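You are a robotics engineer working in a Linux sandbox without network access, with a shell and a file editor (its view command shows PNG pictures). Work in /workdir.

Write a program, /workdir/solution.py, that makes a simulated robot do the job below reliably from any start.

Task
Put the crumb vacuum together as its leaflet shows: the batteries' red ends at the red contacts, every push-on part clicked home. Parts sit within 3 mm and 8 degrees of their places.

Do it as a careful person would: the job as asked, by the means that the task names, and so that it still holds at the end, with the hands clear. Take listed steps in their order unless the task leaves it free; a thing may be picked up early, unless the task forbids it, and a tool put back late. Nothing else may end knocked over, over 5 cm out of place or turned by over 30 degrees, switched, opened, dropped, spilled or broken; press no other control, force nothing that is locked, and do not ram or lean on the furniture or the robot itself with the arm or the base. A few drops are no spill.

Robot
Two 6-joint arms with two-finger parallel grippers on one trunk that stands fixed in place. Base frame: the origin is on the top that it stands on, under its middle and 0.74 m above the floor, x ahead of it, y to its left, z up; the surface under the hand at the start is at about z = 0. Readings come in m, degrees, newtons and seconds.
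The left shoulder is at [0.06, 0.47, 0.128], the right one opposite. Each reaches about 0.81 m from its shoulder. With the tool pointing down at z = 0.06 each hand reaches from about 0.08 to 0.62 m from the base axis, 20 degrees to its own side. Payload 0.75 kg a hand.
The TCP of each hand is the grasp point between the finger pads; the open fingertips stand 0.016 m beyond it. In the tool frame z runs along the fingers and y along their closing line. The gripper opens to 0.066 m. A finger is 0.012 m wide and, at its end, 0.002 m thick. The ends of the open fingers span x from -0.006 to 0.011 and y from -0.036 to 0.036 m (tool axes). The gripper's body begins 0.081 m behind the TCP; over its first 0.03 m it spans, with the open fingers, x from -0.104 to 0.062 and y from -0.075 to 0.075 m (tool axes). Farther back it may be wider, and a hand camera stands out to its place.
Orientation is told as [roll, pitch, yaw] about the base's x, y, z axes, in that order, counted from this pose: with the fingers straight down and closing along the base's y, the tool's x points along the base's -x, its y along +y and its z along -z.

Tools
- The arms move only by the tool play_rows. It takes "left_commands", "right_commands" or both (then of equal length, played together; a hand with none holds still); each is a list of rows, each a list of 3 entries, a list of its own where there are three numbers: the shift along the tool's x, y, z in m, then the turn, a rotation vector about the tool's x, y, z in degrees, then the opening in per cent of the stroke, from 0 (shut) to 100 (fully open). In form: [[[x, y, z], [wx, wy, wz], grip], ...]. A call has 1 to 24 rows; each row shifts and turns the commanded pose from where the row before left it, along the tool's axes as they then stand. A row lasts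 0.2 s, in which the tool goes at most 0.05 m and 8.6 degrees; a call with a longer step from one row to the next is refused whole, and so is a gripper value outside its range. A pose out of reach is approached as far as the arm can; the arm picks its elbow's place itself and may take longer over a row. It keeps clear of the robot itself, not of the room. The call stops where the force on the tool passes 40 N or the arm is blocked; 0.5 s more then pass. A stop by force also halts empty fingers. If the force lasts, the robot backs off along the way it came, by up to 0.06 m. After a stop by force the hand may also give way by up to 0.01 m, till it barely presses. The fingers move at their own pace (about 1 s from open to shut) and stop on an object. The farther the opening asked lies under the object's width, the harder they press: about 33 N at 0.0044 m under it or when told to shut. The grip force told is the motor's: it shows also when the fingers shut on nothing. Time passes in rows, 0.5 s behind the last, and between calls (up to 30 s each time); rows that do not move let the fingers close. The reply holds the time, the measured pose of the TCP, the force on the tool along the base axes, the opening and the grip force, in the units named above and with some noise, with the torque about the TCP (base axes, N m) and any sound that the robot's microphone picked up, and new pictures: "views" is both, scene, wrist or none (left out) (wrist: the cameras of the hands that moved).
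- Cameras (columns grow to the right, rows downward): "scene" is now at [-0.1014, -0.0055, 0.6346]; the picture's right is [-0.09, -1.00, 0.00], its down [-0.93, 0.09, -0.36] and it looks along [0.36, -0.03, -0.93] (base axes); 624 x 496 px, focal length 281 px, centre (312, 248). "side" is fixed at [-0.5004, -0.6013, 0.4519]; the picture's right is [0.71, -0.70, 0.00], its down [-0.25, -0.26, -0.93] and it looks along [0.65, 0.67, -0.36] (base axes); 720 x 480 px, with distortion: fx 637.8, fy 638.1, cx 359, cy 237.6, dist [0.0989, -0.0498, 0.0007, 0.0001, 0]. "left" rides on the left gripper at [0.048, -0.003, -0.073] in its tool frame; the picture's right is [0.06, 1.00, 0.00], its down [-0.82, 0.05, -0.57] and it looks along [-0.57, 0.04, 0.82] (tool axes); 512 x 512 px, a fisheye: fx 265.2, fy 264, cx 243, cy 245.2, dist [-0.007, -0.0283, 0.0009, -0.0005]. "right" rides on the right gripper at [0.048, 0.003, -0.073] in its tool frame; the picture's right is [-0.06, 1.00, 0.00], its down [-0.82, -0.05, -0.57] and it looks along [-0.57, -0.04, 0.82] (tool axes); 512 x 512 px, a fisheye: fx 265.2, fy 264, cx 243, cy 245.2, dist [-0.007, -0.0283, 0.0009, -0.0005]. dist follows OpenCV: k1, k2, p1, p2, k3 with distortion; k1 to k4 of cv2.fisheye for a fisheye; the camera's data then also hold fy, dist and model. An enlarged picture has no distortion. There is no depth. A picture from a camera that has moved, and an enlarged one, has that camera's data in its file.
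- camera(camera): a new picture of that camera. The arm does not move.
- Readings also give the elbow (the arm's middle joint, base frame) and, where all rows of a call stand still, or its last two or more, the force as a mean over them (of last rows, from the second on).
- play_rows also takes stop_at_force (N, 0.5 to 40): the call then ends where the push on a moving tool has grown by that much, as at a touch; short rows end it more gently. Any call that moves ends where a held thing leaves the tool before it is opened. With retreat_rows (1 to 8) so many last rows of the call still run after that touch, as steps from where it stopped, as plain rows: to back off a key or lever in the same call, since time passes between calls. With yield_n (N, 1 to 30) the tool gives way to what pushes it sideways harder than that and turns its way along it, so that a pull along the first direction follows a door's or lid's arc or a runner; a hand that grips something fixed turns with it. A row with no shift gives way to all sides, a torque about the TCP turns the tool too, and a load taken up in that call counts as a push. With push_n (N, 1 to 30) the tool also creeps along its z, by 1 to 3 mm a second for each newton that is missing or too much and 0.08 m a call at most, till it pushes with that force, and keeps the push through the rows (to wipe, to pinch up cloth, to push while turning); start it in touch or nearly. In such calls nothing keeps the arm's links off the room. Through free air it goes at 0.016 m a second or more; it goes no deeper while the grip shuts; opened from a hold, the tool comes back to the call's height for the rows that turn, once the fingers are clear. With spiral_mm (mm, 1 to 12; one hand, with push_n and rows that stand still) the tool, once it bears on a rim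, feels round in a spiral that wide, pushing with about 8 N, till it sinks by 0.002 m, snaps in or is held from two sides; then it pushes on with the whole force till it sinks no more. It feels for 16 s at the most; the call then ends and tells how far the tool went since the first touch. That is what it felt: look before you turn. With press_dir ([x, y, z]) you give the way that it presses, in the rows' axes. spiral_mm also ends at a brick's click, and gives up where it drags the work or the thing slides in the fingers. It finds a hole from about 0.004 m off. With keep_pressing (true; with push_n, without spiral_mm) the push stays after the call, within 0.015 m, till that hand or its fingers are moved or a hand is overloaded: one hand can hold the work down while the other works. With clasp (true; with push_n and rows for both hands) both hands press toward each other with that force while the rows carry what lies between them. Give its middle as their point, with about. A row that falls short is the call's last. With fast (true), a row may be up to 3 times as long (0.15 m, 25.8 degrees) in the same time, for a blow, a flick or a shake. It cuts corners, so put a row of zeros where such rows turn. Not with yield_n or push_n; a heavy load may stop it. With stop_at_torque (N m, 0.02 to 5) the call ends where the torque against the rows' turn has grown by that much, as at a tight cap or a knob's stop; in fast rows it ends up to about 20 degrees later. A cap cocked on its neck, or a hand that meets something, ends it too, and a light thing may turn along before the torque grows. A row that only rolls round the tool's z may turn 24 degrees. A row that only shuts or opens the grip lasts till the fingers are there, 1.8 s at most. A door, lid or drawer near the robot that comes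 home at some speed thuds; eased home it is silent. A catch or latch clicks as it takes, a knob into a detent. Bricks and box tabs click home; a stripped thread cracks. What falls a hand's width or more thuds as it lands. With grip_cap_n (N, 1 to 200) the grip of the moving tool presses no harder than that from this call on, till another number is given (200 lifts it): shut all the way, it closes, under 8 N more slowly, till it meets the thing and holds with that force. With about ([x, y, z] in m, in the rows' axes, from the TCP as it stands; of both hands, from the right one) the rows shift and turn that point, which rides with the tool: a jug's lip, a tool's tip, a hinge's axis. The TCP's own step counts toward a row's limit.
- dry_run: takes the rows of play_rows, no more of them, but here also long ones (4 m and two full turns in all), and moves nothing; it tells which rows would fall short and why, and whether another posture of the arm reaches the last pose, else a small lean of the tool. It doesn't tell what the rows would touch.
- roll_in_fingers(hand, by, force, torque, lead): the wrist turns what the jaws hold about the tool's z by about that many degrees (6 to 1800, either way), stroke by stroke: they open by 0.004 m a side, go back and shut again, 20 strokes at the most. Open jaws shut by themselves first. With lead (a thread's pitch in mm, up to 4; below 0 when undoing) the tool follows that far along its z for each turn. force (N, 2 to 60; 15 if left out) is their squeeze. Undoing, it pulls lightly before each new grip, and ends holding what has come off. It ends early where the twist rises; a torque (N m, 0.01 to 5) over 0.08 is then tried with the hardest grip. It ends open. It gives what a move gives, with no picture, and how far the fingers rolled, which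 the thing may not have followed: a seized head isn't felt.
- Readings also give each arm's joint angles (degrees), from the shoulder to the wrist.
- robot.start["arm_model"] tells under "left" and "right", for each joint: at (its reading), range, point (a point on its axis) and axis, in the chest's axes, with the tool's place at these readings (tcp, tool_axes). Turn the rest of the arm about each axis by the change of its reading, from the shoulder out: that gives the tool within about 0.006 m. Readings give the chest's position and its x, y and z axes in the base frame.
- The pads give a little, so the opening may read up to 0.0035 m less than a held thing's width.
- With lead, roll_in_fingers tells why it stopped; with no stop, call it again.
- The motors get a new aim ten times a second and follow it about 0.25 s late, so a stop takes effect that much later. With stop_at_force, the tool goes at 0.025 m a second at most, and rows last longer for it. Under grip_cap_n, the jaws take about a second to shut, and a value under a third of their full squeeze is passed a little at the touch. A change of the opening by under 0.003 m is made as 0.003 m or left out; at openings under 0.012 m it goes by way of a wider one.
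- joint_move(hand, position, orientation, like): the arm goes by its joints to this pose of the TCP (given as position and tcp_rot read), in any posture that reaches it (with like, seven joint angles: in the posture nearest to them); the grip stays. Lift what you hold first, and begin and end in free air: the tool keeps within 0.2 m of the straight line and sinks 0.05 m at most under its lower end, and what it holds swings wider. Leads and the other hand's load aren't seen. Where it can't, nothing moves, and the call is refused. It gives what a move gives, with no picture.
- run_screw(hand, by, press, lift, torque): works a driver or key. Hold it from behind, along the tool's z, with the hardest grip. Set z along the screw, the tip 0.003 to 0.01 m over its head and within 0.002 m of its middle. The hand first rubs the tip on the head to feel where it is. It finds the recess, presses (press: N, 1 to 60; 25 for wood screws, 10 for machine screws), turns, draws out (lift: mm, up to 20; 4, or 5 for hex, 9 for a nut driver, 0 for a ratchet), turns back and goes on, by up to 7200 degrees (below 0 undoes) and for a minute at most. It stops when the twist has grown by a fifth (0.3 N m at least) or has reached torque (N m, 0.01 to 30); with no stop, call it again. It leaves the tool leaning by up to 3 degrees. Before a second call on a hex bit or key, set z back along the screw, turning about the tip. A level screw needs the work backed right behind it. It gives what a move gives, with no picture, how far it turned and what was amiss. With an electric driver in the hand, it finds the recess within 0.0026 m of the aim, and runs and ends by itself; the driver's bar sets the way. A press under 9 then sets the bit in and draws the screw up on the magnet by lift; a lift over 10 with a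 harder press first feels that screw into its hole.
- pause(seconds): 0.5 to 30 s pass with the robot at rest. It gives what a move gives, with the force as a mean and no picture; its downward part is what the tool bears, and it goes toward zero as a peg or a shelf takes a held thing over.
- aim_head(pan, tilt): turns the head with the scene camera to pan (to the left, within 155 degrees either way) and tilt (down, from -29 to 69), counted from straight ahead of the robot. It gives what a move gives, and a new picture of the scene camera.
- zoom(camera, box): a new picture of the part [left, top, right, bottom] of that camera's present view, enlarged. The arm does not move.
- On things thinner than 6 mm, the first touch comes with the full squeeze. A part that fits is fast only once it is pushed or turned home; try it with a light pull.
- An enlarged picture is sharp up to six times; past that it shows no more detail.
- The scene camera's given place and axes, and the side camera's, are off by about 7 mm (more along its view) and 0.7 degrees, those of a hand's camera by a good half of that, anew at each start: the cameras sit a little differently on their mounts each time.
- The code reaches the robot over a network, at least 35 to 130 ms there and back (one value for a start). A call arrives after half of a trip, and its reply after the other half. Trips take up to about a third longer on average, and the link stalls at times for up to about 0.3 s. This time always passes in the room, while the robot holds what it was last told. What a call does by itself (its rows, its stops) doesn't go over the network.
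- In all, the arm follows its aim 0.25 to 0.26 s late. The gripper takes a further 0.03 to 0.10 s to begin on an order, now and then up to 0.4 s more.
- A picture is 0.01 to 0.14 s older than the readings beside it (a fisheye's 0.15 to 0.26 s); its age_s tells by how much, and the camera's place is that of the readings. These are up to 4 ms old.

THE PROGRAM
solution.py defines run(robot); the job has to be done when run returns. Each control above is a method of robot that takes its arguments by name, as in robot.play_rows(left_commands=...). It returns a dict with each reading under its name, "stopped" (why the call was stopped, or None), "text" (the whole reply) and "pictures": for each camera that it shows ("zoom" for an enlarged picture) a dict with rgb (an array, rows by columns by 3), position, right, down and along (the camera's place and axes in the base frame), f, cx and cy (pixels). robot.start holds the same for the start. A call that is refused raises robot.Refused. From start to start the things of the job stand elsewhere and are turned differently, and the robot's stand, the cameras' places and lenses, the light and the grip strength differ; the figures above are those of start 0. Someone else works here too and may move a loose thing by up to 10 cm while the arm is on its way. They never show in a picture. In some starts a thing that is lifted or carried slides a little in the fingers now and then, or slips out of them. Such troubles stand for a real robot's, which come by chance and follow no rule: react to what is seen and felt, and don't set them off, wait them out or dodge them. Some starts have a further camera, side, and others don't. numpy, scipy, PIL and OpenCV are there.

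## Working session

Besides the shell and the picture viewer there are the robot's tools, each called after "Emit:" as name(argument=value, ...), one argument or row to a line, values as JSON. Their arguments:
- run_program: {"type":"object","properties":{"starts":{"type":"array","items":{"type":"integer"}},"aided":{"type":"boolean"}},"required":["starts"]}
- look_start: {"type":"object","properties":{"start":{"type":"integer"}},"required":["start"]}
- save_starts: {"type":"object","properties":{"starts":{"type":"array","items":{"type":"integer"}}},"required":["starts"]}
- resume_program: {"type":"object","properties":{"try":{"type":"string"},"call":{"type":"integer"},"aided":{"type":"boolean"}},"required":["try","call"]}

Start 0 reads:
time: 0.0
left_position: [0.3442, 0.0721, 0.2186]
left_tcp_rot: [1.0, 0.8, -0.5]
left_wrist_force: [-0.3, 0.2, -0.8]
left_moment: [0.05, 0.01, 0.03]
left_gripper_width: 0.066
left_gripper_force: 0.0
left_joint angles: [54.4, 29.4, 0.0, 49.4, 0.1, 102.5, 53.9]
left_elbow: [0.176, 0.3081, 0.3601]
right_position: [0.3182, -0.2708, 0.2862]
right_tcp_rot: [-0.7, 0.9, 0.2]
right_wrist_force: [-0.3, -0.2, -0.7]
right_moment: [0.01, -0.01, -0.02]
right_gripper_width: 0.066
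right_gripper_force: 0.1
right_joint angles: [37.6, -4.7, 0.0, 84.3, 0.0, 101.6, 37.4]
right_elbow: [0.0879, -0.449, 0.432]
chest position: [-0.0001, 0.0001, 0.1281]
chest axes: [[1.0, 0.0004, 0.0], [-0.0004, 1.0, 0.0], [0.0, 0.0, 1.0]]
head pan, tilt: [-5.3, 68.8]
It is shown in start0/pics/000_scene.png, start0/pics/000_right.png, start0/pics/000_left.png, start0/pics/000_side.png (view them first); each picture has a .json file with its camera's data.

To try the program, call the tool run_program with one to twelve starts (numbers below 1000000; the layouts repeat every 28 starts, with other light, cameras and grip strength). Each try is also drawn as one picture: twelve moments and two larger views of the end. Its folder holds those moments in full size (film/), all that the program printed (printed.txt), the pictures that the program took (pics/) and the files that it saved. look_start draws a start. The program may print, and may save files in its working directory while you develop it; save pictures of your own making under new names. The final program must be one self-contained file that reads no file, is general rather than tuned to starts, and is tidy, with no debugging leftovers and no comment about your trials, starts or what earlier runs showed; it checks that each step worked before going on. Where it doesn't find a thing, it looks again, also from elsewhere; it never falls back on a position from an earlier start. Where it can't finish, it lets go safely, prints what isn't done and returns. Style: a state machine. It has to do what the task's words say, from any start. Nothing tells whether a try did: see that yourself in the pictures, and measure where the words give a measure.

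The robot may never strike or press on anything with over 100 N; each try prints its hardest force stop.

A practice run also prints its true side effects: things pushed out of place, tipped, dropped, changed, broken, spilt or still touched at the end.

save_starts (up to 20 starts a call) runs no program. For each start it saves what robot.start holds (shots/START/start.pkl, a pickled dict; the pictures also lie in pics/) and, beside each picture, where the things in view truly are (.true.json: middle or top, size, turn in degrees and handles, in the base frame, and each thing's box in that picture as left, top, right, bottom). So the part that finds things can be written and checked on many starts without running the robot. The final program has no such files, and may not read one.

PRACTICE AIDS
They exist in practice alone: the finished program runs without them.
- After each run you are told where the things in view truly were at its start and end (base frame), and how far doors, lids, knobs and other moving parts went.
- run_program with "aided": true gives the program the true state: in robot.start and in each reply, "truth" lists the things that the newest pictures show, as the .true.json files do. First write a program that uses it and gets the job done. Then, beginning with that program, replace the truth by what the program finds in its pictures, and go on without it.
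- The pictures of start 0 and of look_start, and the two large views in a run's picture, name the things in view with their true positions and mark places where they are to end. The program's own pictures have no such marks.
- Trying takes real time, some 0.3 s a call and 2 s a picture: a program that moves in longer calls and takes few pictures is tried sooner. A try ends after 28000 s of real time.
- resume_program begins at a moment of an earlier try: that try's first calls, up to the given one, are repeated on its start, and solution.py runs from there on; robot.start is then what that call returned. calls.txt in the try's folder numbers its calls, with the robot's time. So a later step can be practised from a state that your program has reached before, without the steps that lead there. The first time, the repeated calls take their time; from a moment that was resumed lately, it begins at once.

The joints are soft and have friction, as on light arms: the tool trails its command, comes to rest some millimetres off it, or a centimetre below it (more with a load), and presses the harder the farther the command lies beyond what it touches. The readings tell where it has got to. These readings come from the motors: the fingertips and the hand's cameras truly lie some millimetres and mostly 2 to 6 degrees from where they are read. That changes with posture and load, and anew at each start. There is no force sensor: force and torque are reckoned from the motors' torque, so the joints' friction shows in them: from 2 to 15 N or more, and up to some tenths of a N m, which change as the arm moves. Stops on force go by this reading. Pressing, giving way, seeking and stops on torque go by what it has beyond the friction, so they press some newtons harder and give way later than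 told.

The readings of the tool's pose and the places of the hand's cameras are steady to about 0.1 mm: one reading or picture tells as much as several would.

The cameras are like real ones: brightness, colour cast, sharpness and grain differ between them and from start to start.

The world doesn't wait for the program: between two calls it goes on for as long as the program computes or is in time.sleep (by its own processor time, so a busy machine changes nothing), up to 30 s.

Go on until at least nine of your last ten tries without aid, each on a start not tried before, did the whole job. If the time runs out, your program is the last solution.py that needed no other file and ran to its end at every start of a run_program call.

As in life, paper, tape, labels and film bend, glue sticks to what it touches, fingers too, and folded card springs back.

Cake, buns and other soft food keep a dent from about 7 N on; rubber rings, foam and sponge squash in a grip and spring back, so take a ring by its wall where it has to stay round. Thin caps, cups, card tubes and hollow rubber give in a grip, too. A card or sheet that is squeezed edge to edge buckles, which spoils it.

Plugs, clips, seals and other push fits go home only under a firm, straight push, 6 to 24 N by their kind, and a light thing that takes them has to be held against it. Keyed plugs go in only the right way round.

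```bash
cd /workdir; ls -laR . | head -60; for f in start0/pics/*.json; do echo $f; cat $f; echo; done; nproc; free -g; python3 -c "import cv2, numpy, scipy; print(cv2.__version__, numpy.__version__, scipy.__version__)"
```

```text
.:
total 16
drwxr-xr-x  4 agent agent 4096 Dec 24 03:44 .
drwxr-xr-x 22 root  root  4096 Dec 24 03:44 ..
drwxr-xr-x  2 agent agent 4096 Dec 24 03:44 pics
drwxr-xr-x  3 agent agent 4096 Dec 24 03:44 start0

./pics:
total 8
drwxr-xr-x 2 agent agent 4096 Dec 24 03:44 .
drwxr-xr-x 4 agent agent 4096 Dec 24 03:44 ..

./start0:
total 12
drwxr-xr-x 3 agent agent 4096 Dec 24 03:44 .
drwxr-xr-x 4 agent agent 4096 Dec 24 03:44 ..
drwxr-xr-x 2 agent agent 4096 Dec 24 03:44 pics

./start0/pics:
total 1704
drwxr-xr-x 2 agent agent   4096 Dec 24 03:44 .
drwxr-xr-x 3 agent agent   4096 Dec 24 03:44 ..
-rw-r--r-- 1 agent agent    274 Jan  1  1970 000_left.json
-rw-r--r-- 1 agent agent 327483 Jan  1  1970 000_left.png
-rw-r--r-- 1 agent agent    278 Jan  1  1970 000_right.json
-rw-r--r-- 1 agent agent 358259 Jan  1  1970 000_right.png
-rw-r--r-- 1 agent agent    200 Jan  1  1970 000_scene.json
-rw-r--r-- 1 agent agent 485116 Jan  1  1970 000_scene.png
-rw-r--r-- 1 agent agent    276 Jan  1  1970 000_side.json
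-rw-r--r-- 1 agent agent 544391 Jan  1  1970 000_side.png
start0/pics/000_left.json
{"position": [0.2977, 0.0691, 0.2926], "right": [-0.0514, 0.9985, 0.0197], "down": [0.8246, 0.0314, 0.5647], "along": [0.5633, 0.0453, -0.825], "f": 265.2, "cx": 243.0, "cy": 245.2, "fy": 264.0, "dist": [-0.007, -0.0283, 0.0009, -0.0005], "model": "fisheye", "age_s": 0.218}
start0/pics/000_right.json
{"position": [0.2711, -0.2673, 0.3594], "right": [0.0565, 0.9983, -0.0126], "down": [0.8253, -0.0395, 0.5633], "along": [0.5619, -0.0422, -0.8262], "f": 265.2, "cx": 243.0, "cy": 245.2, "fy": 264.0, "dist": [-0.007, -0.0283, 0.0009, -0.0005], "model": "fisheye", "age_s": 0.216}
start0/pics/000_scene.json
{"position": [-0.1014, -0.0055, 0.6346], "right": [-0.0922, -0.9957, 0.0], "down": [-0.9281, 0.0859, -0.3624], "along": [0.3608, -0.0334, -0.932], "f": 280.6, "cx": 312.0, "cy": 248.0, "age_s": 0.024}
start0/pics/000_side.json
{"position": [-0.5004, -0.6013, 0.4519], "right": [0.7127, -0.7014, 0.0], "down": [-0.252, -0.256, -0.9332], "along": [0.6546, 0.6652, -0.3592], "f": 637.8, "cx": 359.0, "cy": 237.6, "fy": 638.1, "dist": [0.0989, -0.0498, 0.0007, 0.0001, 0], "model": "radial", "age_s": 0.071}
2
               total        used        free      shared  buff/cache   available
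Mem:               3           0           3           0           0           3
Swap:              0           0           0
4.12.0 2.3.5 1.16.1
```

View /workdir/start0/pics/000_scene.png

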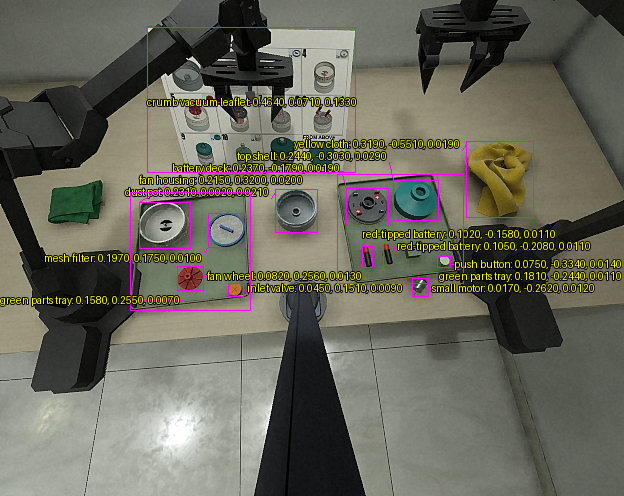

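View /workdir/start0/pics/000_right.png

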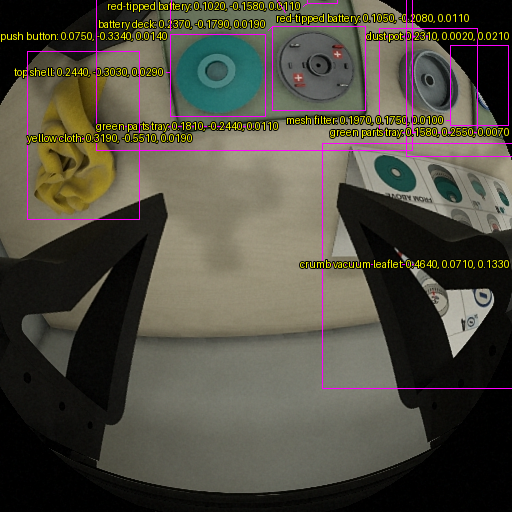

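View /workdir/start0/pics/000_left.png

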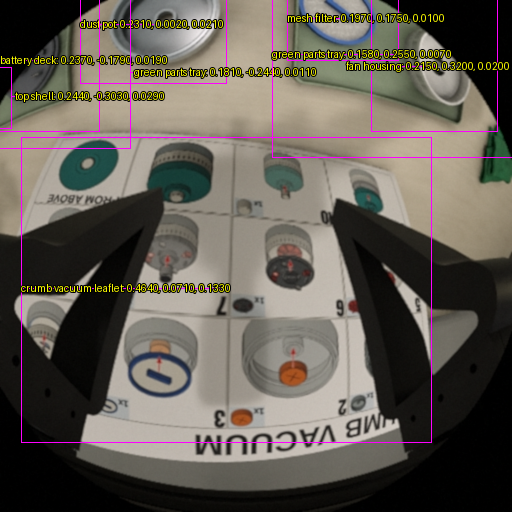

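View /workdir/start0/pics/000_side.png

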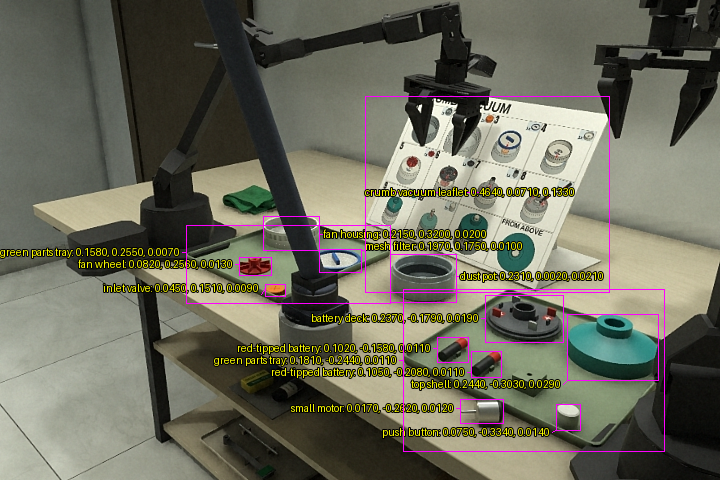

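Emit:
save_starts(
  starts=[0,1,2,3,4,5,6,7,8,9,10,11,12,13],
)

```text
shots/0: start.pkl, pics/000_scene.true.json, pics/000_right.true.json, pics/000_left.true.json, pics/000_side.true.json
shots/1: start.pkl, pics/000_scene.true.json, pics/000_right.true.json, pics/000_left.true.json, pics/000_side.true.json
shots/2: start.pkl, pics/000_scene.true.json, pics/000_right.true.json, pics/000_left.true.json, pics/000_side.true.json
shots/3: start.pkl, pics/000_scene.true.json, pics/000_right.true.json, pics/000_left.true.json, pics/000_side.true.json
shots/4: start.pkl, pics/000_scene.true.json, pics/000_right.true.json, pics/000_left.true.json, pics/000_side.true.json
shots/5: start.pkl, pics/000_scene.true.json, pics/000_right.true.json, pics/000_left.true.json, pics/000_side.true.json
shots/6: start.pkl, pics/000_scene.true.json, pics/000_right.true.json, pics/000_left.true.json, pics/000_side.true.json
shots/7: start.pkl, pics/000_scene.true.json, pics/000_right.true.json, pics/000_left.true.json, pics/000_side.true.json
shots/8: start.pkl, pics/000_scene.true.json, pics/000_right.true.json, pics/000_left.true.json, pics/000_side.true.json
shots/9: start.pkl, pics/000_scene.true.json, pics/000_right.true.json, pics/000_left.true.json, pics/000_side.true.json
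shots/10: start.pkl, pics/000_scene.true.json, pics/000_right.true.json, pics/000_left.true.json, pics/000_side.true.json
shots/11: start.pkl, pics/000_scene.true.json, pics/000_right.true.json, pics/000_left.true.json, pics/000_side.true.json
shots/12: start.pkl, pics/000_scene.true.json, pics/000_right.true.json, pics/000_left.true.json, pics/000_side.true.json
shots/13: start.pkl, pics/000_scene.true.json, pics/000_right.true.json, pics/000_left.true.json, pics/000_side.true.json
```

```bash
cd /workdir; ls shots/0 shots/0/pics; cat shots/0/pics/000_scene.true.json | python3 -m json.tool --compact; python3 -c "
import pickle
d=pickle.load(open('shots/0/start.pkl','rb'))
for k,v in d.items():
    if k=='pictures':
        for c,p in v.items(): print(c,{a:(b if a!='rgb' else b.shape) for a,b in p.items()})
    else: print(repr(k),':',repr(v))
"
```

```text
shots/0:
pics
start.pkl

shots/0/pics:
000_left.json
000_left.png
000_left.true.json
000_right.json
000_right.png
000_right.true.json
000_scene.json
000_scene.png
000_scene.true.json
000_side.json
000_side.png
000_side.true.json
{"time_s":0.0,"things":[{"name":"dust pot","centre":[0.231,0.002,0.021],"size":[0.104,0.104,0.042],"yaw":79.0,"tilt":0,"foot_top_z":[0.0,0.042],"box":[275,189,317,232]},{"name":"mesh filter","centre":[0.197,0.175,0.01],"size":[0.089,0.089,0.012],"yaw":61.0,"tilt":0,"foot_top_z":[0.004,0.017],"box":[208,213,245,247]},{"name":"fan wheel","centre":[0.082,0.256,0.013],"size":[0.056,0.056,0.017],"yaw":76.0,"tilt":0,"foot_top_z":[0.004,0.021],"box":[177,266,203,290]},{"name":"small motor","centre":[0.017,-0.262,0.012],"size":[0.024,0.024,0.044],"yaw":48.0,"tilt":90,"foot_top_z":[-0.003,0.027],"box":[412,278,428,296]},{"name":"red-tipped battery","centre":[0.102,-0.158,0.011],"size":[0.014,0.014,0.05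],"yaw":-87.0,"tilt":90,"foot_top_z":[0.003,0.019],"box":[362,246,372,267]},{"name":"red-tipped battery","centre":[0.105,-0.208,0.011],"size":[0.014,0.014,0.05],"yaw":-87.0,"tilt":90,"foot_top_z":[0.003,0.019],"box":[383,243,393,265]},{"name":"inlet valve","centre":[0.045,0.151,0.009],"size":[0.03,0.03,0.01],"yaw":132.0,"tilt":0,"foot_top_z":[0.004,0.014],"box":[228,283,243,296]},{"name":"fan housing","centre":[0.215,0.32,0.02],"size":[0.106,0.106,0.032],"yaw":-87.0,"tilt":0,"foot_top_z":[0.004,0.036],"box":[139,202,190,248]},{"name":"battery deck","centre":[0.237,-0.179,0.019],"size":[0.106,0.106,0.029],"yaw":-87.0,"tilt":0,"foot_top_z":[0.004,0.033],"box":[346,188,388,225]},{"name":"top shell","centre":[0.244,-0.303,0.029],"size":[0.106,0.106,0.05],"yaw":-87.0,"tilt":0,"foot_top_z":[0.004,0.054],"box":[393,180,438,220]},{"name":"push button","centre":[0.075,-0.334,0.014],"size":[0.023,0.023,0.02],"yaw":-117.0,"tilt":0,"foot_top_z":[0.004,0.024],"box":[437,256,450,267]},{"name":"crumb vacuum leaflet","centre":[0.464,0.071,0.133],"size":[0.42,0.193,0.265],"yaw":-95.0,"tilt":0,"foot_top_z":[0.0,0.265],"box":[147,27,355,172]},{"name":"green parts tray","centre":[0.181,-0.244,0.011],"size":[0.26,0.27,0.022],"yaw":-87.0,"tilt":0,"foot_top_z":[0.0,0.022],"box":[337,174,463,283]},{"name":"green parts tray","centre":[0.158,0.255,0.007],"size":[0.26,0.27,0.014],"yaw":-87.0,"tilt":0,"foot_top_z":[0.0,0.014],"box":[130,192,250,310]},{"name":"yellow cloth","centre":[0.319,-0.551,0.019],"corners":[[0.192,-0.551,0.016],[0.378,-0.655,0.007],[0.413,-0.554,0.001],[0.205,-0.461,0.001]],"top_z":0.071,"own_corners":[[0.415,-0.625,0.001],[0.371,-0.531,0.001],[0.205,-0.461,0.001],[0.344,-0.548,0.047]],"lies_open":0.27,"box":[466,141,533,217]}]}
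'stopped' : None
'text' : 'time: 0.0\nleft_position: [0.3442, 0.0721, 0.2186]\nleft_tcp_rot: [1.0, 0.8, -0.5]\nleft_wrist_force: [-0.3, 0.2, -0.8]\nleft_moment: [0.05, 0.01, 0.03]\nleft_gripper_width: 0.066\nleft_gripper_force: 0.0\nleft_joint angles: [54.4, 29.4, 0.0, 49.4, 0.1, 102.5, 53.9]\nleft_elbow: [0.176, 0.3081, 0.3601]\nright_position: [0.3182, -0.2708, 0.2862]\nright_tcp_rot: [-0.7, 0.9, 0.2]\nright_wrist_force: [-0.3, -0.2, -0.7]\nright_moment: [0.01, -0.01, -0.02]\nright_gripper_width: 0.066\nright_gripper_force: 0.1\nright_joint angles: [37.6, -4.7, 0.0, 84.3, 0.0, 101.6, 37.4]\nright_elbow: [0.0879, -0.449, 0.432]\nchest position: [-0.0001, 0.0001, 0.1281]\nchest axes: [[1.0, 0.0004, 0.0], [-0.0004, 1.0, 0.0], [0.0, 0.0, 1.0]]\nhead pan, tilt: [-5.3, 68.8]'
'time' : 0.0
'left_position' : [0.3442, 0.0721, 0.2186]
'left_tcp_rot' : [1.0, 0.8, -0.5]
'left_wrist_force' : [-0.3, 0.2, -0.8]
'left_moment' : [0.05, 0.01, 0.03]
'left_gripper_width' : 0.066
'left_gripper_force' : 0.0
'left_joint angles' : [54.4, 29.4, 0.0, 49.4, 0.1, 102.5, 53.9]
'left_elbow' : [0.176, 0.3081, 0.3601]
'right_position' : [0.3182, -0.2708, 0.2862]
'right_tcp_rot' : [-0.7, 0.9, 0.2]
'right_wrist_force' : [-0.3, -0.2, -0.7]
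'right_moment' : [0.01, -0.01, -0.02]
'right_gripper_width' : 0.066
'right_gripper_force' : 0.1
'right_joint angles' : [37.6, -4.7, 0.0, 84.3, 0.0, 101.6, 37.4]
'right_elbow' : [0.0879, -0.449, 0.432]
'chest position' : [-0.0001, 0.0001, 0.1281]
'chest axes' : [[1.0, 0.0004, 0.0], [-0.0004, 1.0, 0.0], [0.0, 0.0, 1.0]]
'head pan, tilt' : [-5.3, 68.8]
scene {'position': array([-0.1014, -0.0055,  0.6346]), 'right': array([-0.0922, -0.9957,  0.    ]), 'down': array([-0.9281,  0.0859, -0.3624]), 'along': array([ 0.3608, -0.0334, -0.932 ]), 'f': 280.6, 'cx': 312.0, 'cy': 248.0, 'age_s': 0.024, 'rgb': (496, 624, 3)}
right {'position': array([ 0.2711, -0.2673,  0.3594]), 'right': array([ 0.0565,  0.9983, -0.0126]), 'down': array([ 0.8253, -0.0395,  0.5633]), 'along': array([ 0.5619, -0.0422, -0.8262]), 'f': 265.2, 'cx': 243.0, 'cy': 245.2, 'fy': 264.0, 'dist': array([-0.007 , -0.0283,  0.0009, -0.0005]), 'model': 'fisheye', 'age_s': 0.216, 'rgb': (512, 512, 3)}
left {'position': array([0.2977, 0.0691, 0.2926]), 'right': array([-0.0514,  0.9985,  0.0197]), 'down': array([0.8246, 0.0314, 0.5647]), 'along': array([ 0.5633,  0.0453, -0.825 ]), 'f': 265.2, 'cx': 243.0, 'cy': 245.2, 'fy': 264.0, 'dist': array([-0.007 , -0.0283,  0.0009, -0.0005]), 'model': 'fisheye', 'age_s': 0.218, 'rgb': (512, 512, 3)}
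side {'position': array([-0.5004, -0.6013,  0.4519]), 'right': array([ 0.7127, -0.7014,  0.    ]), 'down': array([-0.252 , -0.256 , -0.9332]), 'along': array([ 0.6546,  0.6652, -0.3592]), 'f': 637.8, 'cx': 359.0, 'cy': 237.6, 'fy': 638.1, 'dist': array([ 0.0989, -0.0498,  0.0007,  0.0001,  0.    ]), 'model': 'radial', 'age_s': 0.071, 'rgb': (480, 720, 3)}
'arm_model' : {'left': {'at': [54.41, 29.43, 0.0, 49.38, 0.11, 102.55, 53.88], 'range': [[-175.0, 175.0], [-104.0, 70.0], [0.0, 0.0], [2.0, 178.0], [-175.0, 175.0], [-105.0, 126.0], [-175.0, 175.0]], 'point': [[0.06, 0.47, -0.048], [0.06, 0.47, 0.0], [0.06, 0.47, 0.0], [0.176, 0.308, 0.2321], [0.2902, 0.1484, 0.2709], [0.3473, 0.0687, 0.2903], [0.3456, 0.0705, 0.1856]], 'axis': [[0.0, 0.0, -1.0], [0.8132, 0.582, 0.0], [0.0, 0.0, 0.0], [0.8132, 0.582, 0.0], [-0.5709, 0.7977, -0.1942], [0.8134, 0.5817, -0.002], [0.0153, -0.0181, 0.9997]], 'slides': [False, False, False, False, False, False, False], 'tcp': [0.3443, 0.0723, 0.0906], 'tool_axes': [[-0.9999, 0.0086, 0.0147], [0.0089, 0.9998, 0.0179], [-0.0145, 0.018, -0.9997]]}, 'right': {'at': [37.61, -4.67, 0.0, 84.31, 0.01, 101.58, 37.41], 'range': [[-175.0, 175.0], [-104.0, 70.0], [0.0, 0.0], [2.0, 178.0], [-175.0, 175.0], [-105.0, 126.0], [-175.0, 175.0]], 'point': [[0.06, -0.47, -0.048], [0.06, -0.47, 0.0], [0.06, -0.47, 0.0], [0.0877, -0.4487, 0.3039], [0.2435, -0.3286, 0.3398], [0.3215, -0.2686, 0.3578], [0.3197, -0.2699, 0.2531]], 'axis': [[0.0, 0.0, 1.0], [-0.6103, 0.7922, 0.0], [0.0, 0.0, 0.0], [-0.6103, 0.7922, 0.0], [0.7793, 0.6003, 0.1798], [-0.6103, 0.7922, 0.0002], [-0.017, -0.0129, -0.9998]], 'slides': [False, False, False, False, False, False, False], 'tcp': [0.3181, -0.2712, 0.1581], 'tool_axes': [[-0.9999, -0.0026, 0.0163], [-0.0028, 0.9999, -0.0129], [-0.0162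, -0.0129, -0.9998]]}}
```

Emit:
save_starts(
  starts=[14,15,16,17,18,19,20,21,22,23,24,25,26,27],
)

```text
shots/14: start.pkl, pics/000_scene.true.json, pics/000_right.true.json, pics/000_left.true.json, pics/000_side.true.json
shots/15: start.pkl, pics/000_scene.true.json, pics/000_right.true.json, pics/000_left.true.json, pics/000_side.true.json
shots/16: start.pkl, pics/000_scene.true.json, pics/000_right.true.json, pics/000_left.true.json, pics/000_side.true.json
shots/17: start.pkl, pics/000_scene.true.json, pics/000_right.true.json, pics/000_left.true.json, pics/000_side.true.json
shots/18: start.pkl, pics/000_scene.true.json, pics/000_right.true.json, pics/000_left.true.json, pics/000_side.true.json
shots/19: start.pkl, pics/000_scene.true.json, pics/000_right.true.json, pics/000_left.true.json, pics/000_side.true.json
shots/20: start.pkl, pics/000_scene.true.json, pics/000_right.true.json, pics/000_left.true.json, pics/000_side.true.json
shots/21: start.pkl, pics/000_scene.true.json, pics/000_right.true.json, pics/000_left.true.json, pics/000_side.true.json
shots/22: start.pkl, pics/000_scene.true.json, pics/000_right.true.json, pics/000_left.true.json, pics/000_side.true.json
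shots/23: start.pkl, pics/000_scene.true.json, pics/000_right.true.json, pics/000_left.true.json, pics/000_side.true.json
shots/24: start.pkl, pics/000_scene.true.json, pics/000_right.true.json, pics/000_left.true.json, pics/000_side.true.json
shots/25: start.pkl, pics/000_scene.true.json, pics/000_right.true.json, pics/000_left.true.json, pics/000_side.true.json
shots/26: start.pkl, pics/000_scene.true.json, pics/000_right.true.json, pics/000_left.true.json, pics/000_side.true.json
shots/27: start.pkl, pics/000_scene.true.json, pics/000_right.true.json, pics/000_left.true.json, pics/000_side.true.json
```

```bash
cd /workdir; cat > tt.py <<'E'
import json,pickle,sys,numpy as np
for s in range(28):
    d=pickle.load(open(f'shots/{s}/start.pkl','rb'))
    T={}
    for c in ['scene','side','left','right']:
        try: j=json.load(open(f'shots/{s}/pics/000_{c}.true.json'))
        except: continue
        for t in j['things']:
            T[(t['name'],tuple(t['centre']))]=t
    print('START',s,list(d['pictures']),d['left_position'],d['right_position'],d['head pan, tilt'],d['chest position'],d['pictures']['scene']['position'],d['pictures']['scene']['f'])
    if s<int(sys.argv[1]):
      for t in sorted(T.values(),key=lambda t:t['name']):
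        print('    ',t['name'],t['centre'],t.get('size'),t.get('yaw'),t.get('tilt'),t.get('foot_top_z'))
E
python3 tt.py 8
```

```text
START 0 ['scene', 'right', 'left', 'side'] [0.3442, 0.0721, 0.2186] [0.3182, -0.2708, 0.2862] [-5.3, 68.8] [-0.0001, 0.0001, 0.1281] [-0.1014 -0.0055  0.6346] 280.6
     battery deck [0.237, -0.179, 0.019] [0.106, 0.106, 0.029] -87.0 0 [0.004, 0.033]
     crumb vacuum leaflet [0.464, 0.071, 0.133] [0.42, 0.193, 0.265] -95.0 0 [0.0, 0.265]
     dust pot [0.231, 0.002, 0.021] [0.104, 0.104, 0.042] 79.0 0 [0.0, 0.042]
     fan housing [0.215, 0.32, 0.02] [0.106, 0.106, 0.032] -87.0 0 [0.004, 0.036]
     fan wheel [0.082, 0.256, 0.013] [0.056, 0.056, 0.017] 76.0 0 [0.004, 0.021]
     green parts tray [0.181, -0.244, 0.011] [0.26, 0.27, 0.022] -87.0 0 [0.0, 0.022]
     green parts tray [0.158, 0.255, 0.007] [0.26, 0.27, 0.014] -87.0 0 [0.0, 0.014]
     inlet valve [0.045, 0.151, 0.009] [0.03, 0.03, 0.01] 132.0 0 [0.004, 0.014]
     mesh filter [0.197, 0.175, 0.01] [0.089, 0.089, 0.012] 61.0 0 [0.004, 0.017]
     push button [0.075, -0.334, 0.014] [0.023, 0.023, 0.02] -117.0 0 [0.004, 0.024]
     red-tipped battery [0.102, -0.158, 0.011] [0.014, 0.014, 0.05] -87.0 90 [0.003, 0.019]
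     red-tipped battery [0.105, -0.208, 0.011] [0.014, 0.014, 0.05] -87.0 90 [0.003, 0.019]
     small motor [0.017, -0.262, 0.012] [0.024, 0.024, 0.044] 48.0 90 [-0.003, 0.027]
     top shell [0.244, -0.303, 0.029] [0.106, 0.106, 0.05] -87.0 0 [0.004, 0.054]
     yellow cloth [0.319, -0.551, 0.019] None None None None
START 1 ['scene', 'right', 'left', 'side'] [0.3257, 0.1357, 0.2202] [0.3069, -0.1742, 0.2428] [2.9, 65.2] [0.0, -0.0, 0.1281] [-0.0963  0.0031  0.6383] 234.1
     battery deck [0.244, -0.176, 0.019] [0.106, 0.106, 0.029] -94.0 0 [0.004, 0.033]
     crumb vacuum leaflet [0.483, 0.022, 0.133] [0.42, 0.193, 0.265] -101.0 0 [0.0, 0.265]
     dust pot [0.191, -0.01, 0.021] [0.104, 0.104, 0.042] 162.0 0 [0.0, 0.042]
     fan housing [0.246, 0.317, 0.02] [0.106, 0.106, 0.032] -106.0 0 [0.004, 0.036]
     fan wheel [0.071, 0.31, 0.013] [0.056, 0.056, 0.017] -70.0 0 [0.004, 0.021]
     green parts tray [0.18, -0.234, 0.011] [0.26, 0.27, 0.022] -94.0 0 [0.0, 0.022]
     green parts tray [0.165, 0.248, 0.007] [0.26, 0.27, 0.014] -92.0 0 [0.0, 0.014]
     inlet valve [0.093, 0.185, 0.009] [0.03, 0.03, 0.01] -92.0 0 [0.004, 0.014]
     mesh filter [0.223, 0.183, 0.01] [0.089, 0.089, 0.012] -92.0 0 [0.004, 0.017]
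     push button [-0.001, -0.24, 0.01] [0.023, 0.023, 0.02] 156.0 0 [0.0, 0.02]
     red-tipped battery [0.111, -0.14, 0.011] [0.014, 0.014, 0.05] -94.0 90 [0.003, 0.019]
     red-tipped battery [0.108, -0.19, 0.011] [0.014, 0.014, 0.05] -94.0 90 [0.003, 0.019]
     small motor [0.077, -0.274, 0.016] [0.024, 0.024, 0.044] -128.0 90 [-0.001, 0.033]
     top shell [0.236, -0.3, 0.029] [0.106, 0.106, 0.05] -94.0 0 [0.004, 0.054]
     yellow cloth [0.319, -0.551, 0.019] None None None None
START 2 ['scene', 'right', 'left', 'side'] [0.3481, 0.0588, 0.2423] [0.3618, -0.3336, 0.2213] [5.2, 68.8] [-0.0001, -0.0001, 0.1282] [-0.1013  0.0053  0.6346] 242.5
     battery deck [0.228, -0.163, 0.019] [0.106, 0.106, 0.029] -90.0 0 [0.004, 0.033]
     crumb vacuum leaflet [0.488, 0.017, 0.133] [0.42, 0.193, 0.265] -100.0 0 [0.0, 0.265]
     dust pot [0.173, -0.008, 0.021] [0.104, 0.104, 0.042] -69.0 0 [0.0, 0.042]
     fan housing [0.226, 0.321, 0.02] [0.106, 0.106, 0.032] -85.0 0 [0.004, 0.036]
     fan wheel [0.072, 0.255, 0.013] [0.056, 0.056, 0.017] -80.0 0 [0.004, 0.021]
     green parts tray [0.168, -0.225, 0.011] [0.26, 0.27, 0.022] -90.0 0 [0.0, 0.022]
     green parts tray [0.171, 0.254, 0.007] [0.26, 0.27, 0.014] -85.0 0 [0.0, 0.014]
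     inlet valve [0.107, 0.184, 0.009] [0.03, 0.03, 0.01] -85.0 0 [0.004, 0.014]
     mesh filter [0.193, 0.177, 0.01] [0.089, 0.089, 0.012] -6.0 0 [0.004, 0.017]
     push button [0.213, -0.384, 0.01] [0.023, 0.023, 0.02] -139.0 0 [0.0, 0.02]
     red-tipped battery [0.094, -0.136, 0.011] [0.014, 0.014, 0.05] -90.0 90 [0.003, 0.019]
     red-tipped battery [0.094, -0.186, 0.011] [0.014, 0.014, 0.05] -90.0 90 [0.003, 0.019]
     small motor [-0.035, -0.304, 0.012] [0.024, 0.024, 0.044] 49.0 90 [-0.001, 0.025]
     top shell [0.228, -0.287, 0.029] [0.106, 0.106, 0.05] -90.0 0 [0.004, 0.054]
     yellow cloth [0.318, -0.552, 0.019] None None None None
START 3 ['scene', 'right', 'left', 'side'] [0.3373, 0.1024, 0.2197] [0.2996, -0.1872, 0.2869] [3.5, 68.8] [-0.0002, 0.0001, 0.1282] [-0.1012  0.0035  0.6346] 236.3
     battery deck [0.237, -0.174, 0.019] [0.106, 0.106, 0.029] -90.0 0 [0.004, 0.033]
     crumb vacuum leaflet [0.481, 0.006, 0.133] [0.42, 0.193, 0.265] -81.0 0 [0.0, 0.265]
     dust pot [0.22, 0.002, 0.021] [0.104, 0.104, 0.042] 171.0 0 [0.0, 0.042]
     fan housing [0.218, 0.308, 0.02] [0.106, 0.106, 0.032] -92.0 0 [0.004, 0.036]
     fan wheel [0.099, 0.337, 0.013] [0.056, 0.056, 0.017] 124.0 0 [0.004, 0.021]
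     green parts tray [0.178, -0.236, 0.011] [0.26, 0.27, 0.022] -90.0 0 [0.0, 0.022]
     green parts tray [0.156, 0.248, 0.007] [0.26, 0.27, 0.014] -92.0 0 [0.0, 0.014]
     inlet valve [0.105, 0.175, 0.009] [0.03, 0.03, 0.01] -165.0 0 [0.004, 0.014]
     mesh filter [0.214, 0.184, 0.01] [0.089, 0.089, 0.012] -92.0 0 [0.004, 0.017]
     push button [0.011, -0.269, 0.01] [0.023, 0.023, 0.02] -154.0 0 [0.0, 0.02]
     red-tipped battery [0.103, -0.147, 0.011] [0.014, 0.014, 0.05] -90.0 90 [0.003, 0.019]
     red-tipped battery [0.104, -0.197, 0.011] [0.014, 0.014, 0.05] -90.0 90 [0.003, 0.019]
     small motor [0.057, -0.23, 0.016] [0.024, 0.024, 0.044] -43.0 90 [0.002, 0.03]
     top shell [0.238, -0.298, 0.029] [0.106, 0.106, 0.05] -90.0 0 [0.004, 0.054]
START 4 ['scene', 'right', 'left', 'side'] [0.3341, 0.114, 0.2195] [0.3286, -0.1282, 0.2624] [0.0, 66.8] [-0.0, -0.0, 0.1279] [-0.0983 -0.      0.6367] 235.7
     battery deck [0.244, -0.174, 0.019] [0.106, 0.106, 0.029] -91.0 0 [0.004, 0.033]
     crumb vacuum leaflet [0.489, 0.006, 0.133] [0.42, 0.193, 0.265] -99.0 0 [0.0, 0.265]
     dust pot [0.238, 0.009, 0.021] [0.104, 0.104, 0.042] 99.0 0 [0.0, 0.042]
     fan housing [0.203, 0.326, 0.02] [0.106, 0.106, 0.032] -79.0 0 [0.004, 0.036]
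     fan wheel [0.064, 0.326, 0.013] [0.056, 0.056, 0.017] -157.0 0 [0.004, 0.021]
     green parts tray [0.156, 0.254, 0.007] [0.26, 0.27, 0.014] -79.0 0 [0.0, 0.014]
     green parts tray [0.183, -0.234, 0.011] [0.26, 0.27, 0.022] -91.0 0 [0.0, 0.022]
     inlet valve [0.15, 0.178, 0.009] [0.03, 0.03, 0.01] 26.0 0 [0.004, 0.014]
     mesh filter [0.227, 0.204, 0.01] [0.089, 0.089, 0.012] -79.0 0 [0.004, 0.017]
     push button [0.159, -0.247, 0.014] [0.023, 0.023, 0.02] -84.0 0 [0.004, 0.024]
     red-tipped battery [0.111, -0.143, 0.011] [0.014, 0.014, 0.05] -91.0 90 [0.003, 0.019]
     red-tipped battery [0.11, -0.193, 0.011] [0.014, 0.014, 0.05] -91.0 90 [0.003, 0.019]
     small motor [0.074, -0.298, 0.016] [0.024, 0.024, 0.044] -131.0 90 [0.001, 0.031]
     top shell [0.241, -0.298, 0.029] [0.106, 0.106, 0.05] -91.0 0 [0.004, 0.054]
START 5 ['scene', 'right', 'left', 'side'] [0.3506, 0.0358, 0.2216] [0.3304, -0.2557, 0.2754] [-7.4, 68.3] [-0.0, -0.0002, 0.1281] [-0.101  -0.0077  0.6351] 275.2
     battery deck [0.244, -0.178, 0.019] [0.106, 0.106, 0.029] -85.0 0 [0.004, 0.033]
     crumb vacuum leaflet [0.477, 0.019, 0.133] [0.42, 0.193, 0.265] -87.0 0 [0.0, 0.265]
     dust pot [0.185, -0.001, 0.021] [0.104, 0.104, 0.042] -172.0 0 [0.0, 0.042]
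     fan housing [0.184, 0.298, 0.02] [0.106, 0.106, 0.032] -94.0 0 [0.004, 0.036]
     fan wheel [0.077, 0.273, 0.013] [0.056, 0.056, 0.017] -35.0 0 [0.004, 0.021]
     green parts tray [0.19, -0.245, 0.011] [0.26, 0.27, 0.022] -85.0 0 [0.0, 0.022]
     green parts tray [0.121, 0.24, 0.007] [0.26, 0.27, 0.014] -94.0 0 [0.0, 0.014]
     inlet valve [0.1, 0.179, 0.009] [0.03, 0.03, 0.01] 65.0 0 [0.004, 0.014]
     mesh filter [0.177, 0.174, 0.01] [0.089, 0.089, 0.012] -94.0 0 [0.004, 0.017]
     push button [0.156, -0.363, 0.014] [0.023, 0.023, 0.02] -13.0 0 [0.004, 0.024]
     red-tipped battery [0.108, -0.163, 0.011] [0.014, 0.014, 0.05] -85.0 90 [0.003, 0.019]
     red-tipped battery [0.112, -0.213, 0.011] [0.014, 0.014, 0.05] -85.0 90 [0.003, 0.019]
     small motor [0.164, -0.265, 0.016] [0.024, 0.024, 0.044] 130.0 90 [-0.001, 0.033]
     top shell [0.255, -0.301, 0.029] [0.106, 0.106, 0.05] -85.0 0 [0.004, 0.054]
     yellow cloth [0.319, -0.551, 0.019] None None None None
START 6 ['scene', 'right', 'left', 'side'] [0.3667, 0.2001, 0.2207] [0.327, -0.1304, 0.2201] [-2.8, 62.8] [0.0001, 0.0001, 0.1281] [-0.0929 -0.0034  0.6411] 274.4
     battery deck [0.228, -0.163, 0.019] [0.106, 0.106, 0.029] -90.0 0 [0.004, 0.033]
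     crumb vacuum leaflet [0.474, 0.093, 0.133] [0.42, 0.193, 0.265] -102.0 0 [0.0, 0.265]
     dust pot [0.258, 0.008, 0.021] [0.104, 0.104, 0.042] 87.0 0 [0.0, 0.042]
     fan housing [0.193, 0.31, 0.02] [0.106, 0.106, 0.032] -85.0 0 [0.004, 0.036]
     fan wheel [0.032, 0.333, 0.013] [0.056, 0.056, 0.017] 70.0 0 [0.004, 0.021]
     green duster [0.298, 0.554, 0.013] None None None None
     green parts tray [0.168, -0.225, 0.011] [0.26, 0.27, 0.022] -90.0 0 [0.0, 0.022]
     green parts tray [0.139, 0.243, 0.007] [0.26, 0.27, 0.014] -85.0 0 [0.0, 0.014]
     inlet valve [0.059, 0.213, 0.009] [0.03, 0.03, 0.01] 62.0 0 [0.004, 0.014]
     mesh filter [0.204, 0.187, 0.01] [0.089, 0.089, 0.012] -85.0 0 [0.004, 0.017]
     push button [0.002, -0.194, 0.01] [0.023, 0.023, 0.02] 71.0 0 [0.0, 0.02]
     red-tipped battery [0.094, -0.136, 0.011] [0.014, 0.014, 0.05] -90.0 90 [0.003, 0.019]
     red-tipped battery [0.094, -0.186, 0.011] [0.014, 0.014, 0.05] -90.0 90 [0.003, 0.019]
     small motor [0.207, -0.437, 0.012] [0.024, 0.024, 0.044] -123.0 90 [-0.003, 0.027]
     top shell [0.228, -0.287, 0.029] [0.106, 0.106, 0.05] -90.0 0 [0.004, 0.054]
START 7 ['scene', 'right', 'left', 'side'] [0.3334, 0.1149, 0.22] [0.3, -0.1883, 0.2896] [3.5, 68.8] [-0.0, 0.0001, 0.1279] [-0.1012  0.0035  0.6345] 280.9
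     battery deck [0.234, -0.164, 0.019] [0.106, 0.106, 0.029] -87.0 0 [0.004, 0.033]
     crumb vacuum leaflet [0.493, 0.034, 0.133] [0.42, 0.193, 0.265] -73.0 0 [0.0, 0.265]
     dust pot [0.174, 0.014, 0.021] [0.104, 0.104, 0.042] 162.0 0 [0.0, 0.042]
     fan housing [0.21, 0.296, 0.02] [0.106, 0.106, 0.032] -92.0 0 [0.004, 0.036]
     fan wheel [0.096, 0.281, 0.013] [0.056, 0.056, 0.017] -136.0 0 [0.004, 0.021]
     green parts tray [0.148, 0.236, 0.007] [0.26, 0.27, 0.014] -92.0 0 [0.0, 0.014]
     green parts tray [0.176, -0.229, 0.011] [0.26, 0.27, 0.022] -87.0 0 [0.0, 0.022]
     inlet valve [0.079, 0.154, 0.009] [0.03, 0.03, 0.01] -162.0 0 [0.004, 0.014]
     mesh filter [0.191, 0.158, 0.01] [0.089, 0.089, 0.012] -142.0 0 [0.004, 0.017]
     push button [0.153, -0.24, 0.014] [0.023, 0.023, 0.02] 49.0 0 [0.004, 0.024]
     red-tipped battery [0.099, -0.142, 0.011] [0.014, 0.014, 0.05] -87.0 90 [0.003, 0.019]
     red-tipped battery [0.101, -0.192, 0.011] [0.014, 0.014, 0.05] -87.0 90 [0.003, 0.019]
     small motor [0.016, -0.252, 0.012] [0.024, 0.024, 0.044] -172.0 90 [-0.002, 0.026]
     top shell [0.239, -0.288, 0.029] [0.106, 0.106, 0.05] -87.0 0 [0.004, 0.054]
START 8 ['scene', 'right', 'left', 'side'] [0.3391, 0.0972, 0.2194] [0.3576, -0.2149, 0.2208] [5.2, 64.5] [0.0001, -0.0, 0.1279] [-0.0955  0.0059  0.6391] 276.3
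START 9 ['scene', 'right', 'left', 'side'] [0.3483, 0.0511, 0.2185] [0.2764, -0.2216, 0.3205] [-3.3, 61.9] [-0.0001, 0.0001, 0.1279] [-0.0917 -0.0039  0.6422] 241.3
START 10 ['scene', 'right', 'left', 'side'] [0.3435, 0.0801, 0.2187] [0.3001, -0.1871, 0.2538] [-1.5, 61.6] [-0.0001, -0.0001, 0.1281] [-0.0914 -0.0019  0.6425] 282.6
START 11 ['scene', 'right', 'left', 'side'] [0.3225, 0.1453, 0.2584] [0.3195, -0.1488, 0.2203] [-1.5, 67.3] [-0.0001, -0.0001, 0.128] [-0.0992 -0.0016  0.636 ] 267.1
START 12 ['scene', 'right', 'left', 'side'] [0.3341, 0.1138, 0.2195] [0.2938, -0.1967, 0.3086] [-4.9, 68.2] [-0.0, 0.0, 0.128] [-0.1005 -0.0052  0.6352] 293.8
START 13 ['scene', 'right', 'left', 'side'] [0.3412, 0.0892, 0.2198] [0.3155, -0.1575, 0.2204] [-0.1, 65.6] [-0.0, -0.0002, 0.128] [-9.670e-02 -1.000e-04  6.379e-01] 288.8
START 14 ['scene', 'right', 'left', 'side'] [0.3277, 0.1317, 0.2651] [0.3284, -0.1266, 0.2196] [1.1, 60.3] [-0.0001, -0.0002, 0.1281] [-0.0897  0.0013  0.6442] 314.4
START 15 ['scene', 'right', 'left', 'side'] [0.3505, 0.0354, 0.218] [0.3175, -0.2727, 0.3075] [-0.3, 62.4] [0.0001, -0.0004, 0.1279] [-9.230e-02 -4.000e-04  6.416e-01] 307.5
START 16 ['scene', 'right', 'left', 'side'] [0.3301, 0.1253, 0.2199] [0.2998, -0.1873, 0.3005] [0.2, 60.6] [-0.0001, -0.0001, 0.1282] [-9.000e-02  2.000e-04  6.438e-01] 246.9
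START 17 ['scene', 'right', 'left', 'side'] [0.3074, 0.1759, 0.2706] [0.3139, -0.1606, 0.2213] [-6.6, 68.8] [0.0, 0.0, 0.128] [-0.1015 -0.0068  0.6346] 286.2
START 18 ['scene', 'right', 'left', 'side'] [0.3274, 0.1339, 0.2539] [0.3012, -0.1848, 0.2483] [0.8, 58.8] [-0.0, -0.0, 0.128] [-0.0877  0.0011  0.646 ] 256.6
START 19 ['scene', 'right', 'left', 'side'] [0.3293, 0.1258, 0.22] [0.3174, -0.1531, 0.2205] [-1.5, 67.6] [0.0, 0.0, 0.1279] [-0.0995 -0.0016  0.6357] 248.8
START 20 ['scene', 'right', 'left', 'side'] [0.3419, 0.0863, 0.2192] [0.2933, -0.1974, 0.2872] [-3.3, 66.0] [-0.0001, 0.0002, 0.1278] [-0.0973 -0.0036  0.6375] 277.8
START 21 ['scene', 'right', 'left', 'side'] [0.3435, 0.0783, 0.2193] [0.3479, -0.2314, 0.256] [5.2, 63.0] [-0.0, 0.0001, 0.128] [-0.0934  0.0061  0.6409] 304.1
START 22 ['scene', 'right', 'left', 'side'] [0.3171, 0.1553, 0.2203] [0.3279, -0.1279, 0.2197] [-6.1, 64.4] [0.0001, -0.0, 0.128] [-0.0955 -0.0069  0.6393] 289.6
START 23 ['scene', 'right', 'left', 'side'] [0.3338, 0.1151, 0.2196] [0.306, -0.1763, 0.2484] [6.4, 67.5] [-0.0001, -0.0001, 0.128] [-0.0965  0.0071  0.628 ] 258.7
START 24 ['scene', 'right', 'left', 'side'] [0.3152, 0.1612, 0.2718] [0.2706, -0.0989, 0.2788] [4.9, 62.5] [0.0001, -0.0001, 0.128] [-0.0927  0.0058  0.6415] 277.8
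START 25 ['scene', 'right', 'left', 'side'] [0.329, 0.1281, 0.2198] [0.3119, -0.1649, 0.221] [13.1, 68.8] [-0.0, -0.0001, 0.128] [-0.1027  0.0132  0.6346] 234.4
START 26 ['scene', 'right', 'left', 'side'] [0.3266, 0.1331, 0.2197] [0.3182, -0.1525, 0.2205] [-1.9, 68.8] [0.0, -0.0, 0.1279] [-0.1012 -0.002   0.6345] 253.5
START 27 ['scene', 'right', 'left', 'side'] [0.3288, 0.1295, 0.2532] [0.3309, -0.1193, 0.2185] [-0.4, 68.3] [-0.0001, -0.0, 0.1282] [-1.004e-01 -5.000e-04  6.351e-01] 306.8
```

```bash
cd /workdir; mkdir -p v; cat > mont.py <<'E'
import pickle,numpy as np,cv2
for k in range(4):
    ims=[]
    for s in range(k*8,min(28,k*8+8)):
        d=pickle.load(open(f'shots/{s}/start.pkl','rb'))
        im=d['pictures']['scene']['rgb'][10:350].copy()
        cv2.putText(im,str(s),(5,20),0,0.7,(255,0,0),2)
        ims.append(im)
    while len(ims)<8: ims.append(ims[0]*0)
    M=np.vstack([np.hstack(ims[i:i+2]) for i in range(0,8,2)])
    cv2.imwrite(f'v/m{k}.png',M[...,::-1])
E
python3 mont.py
```

```text
(no output)
```

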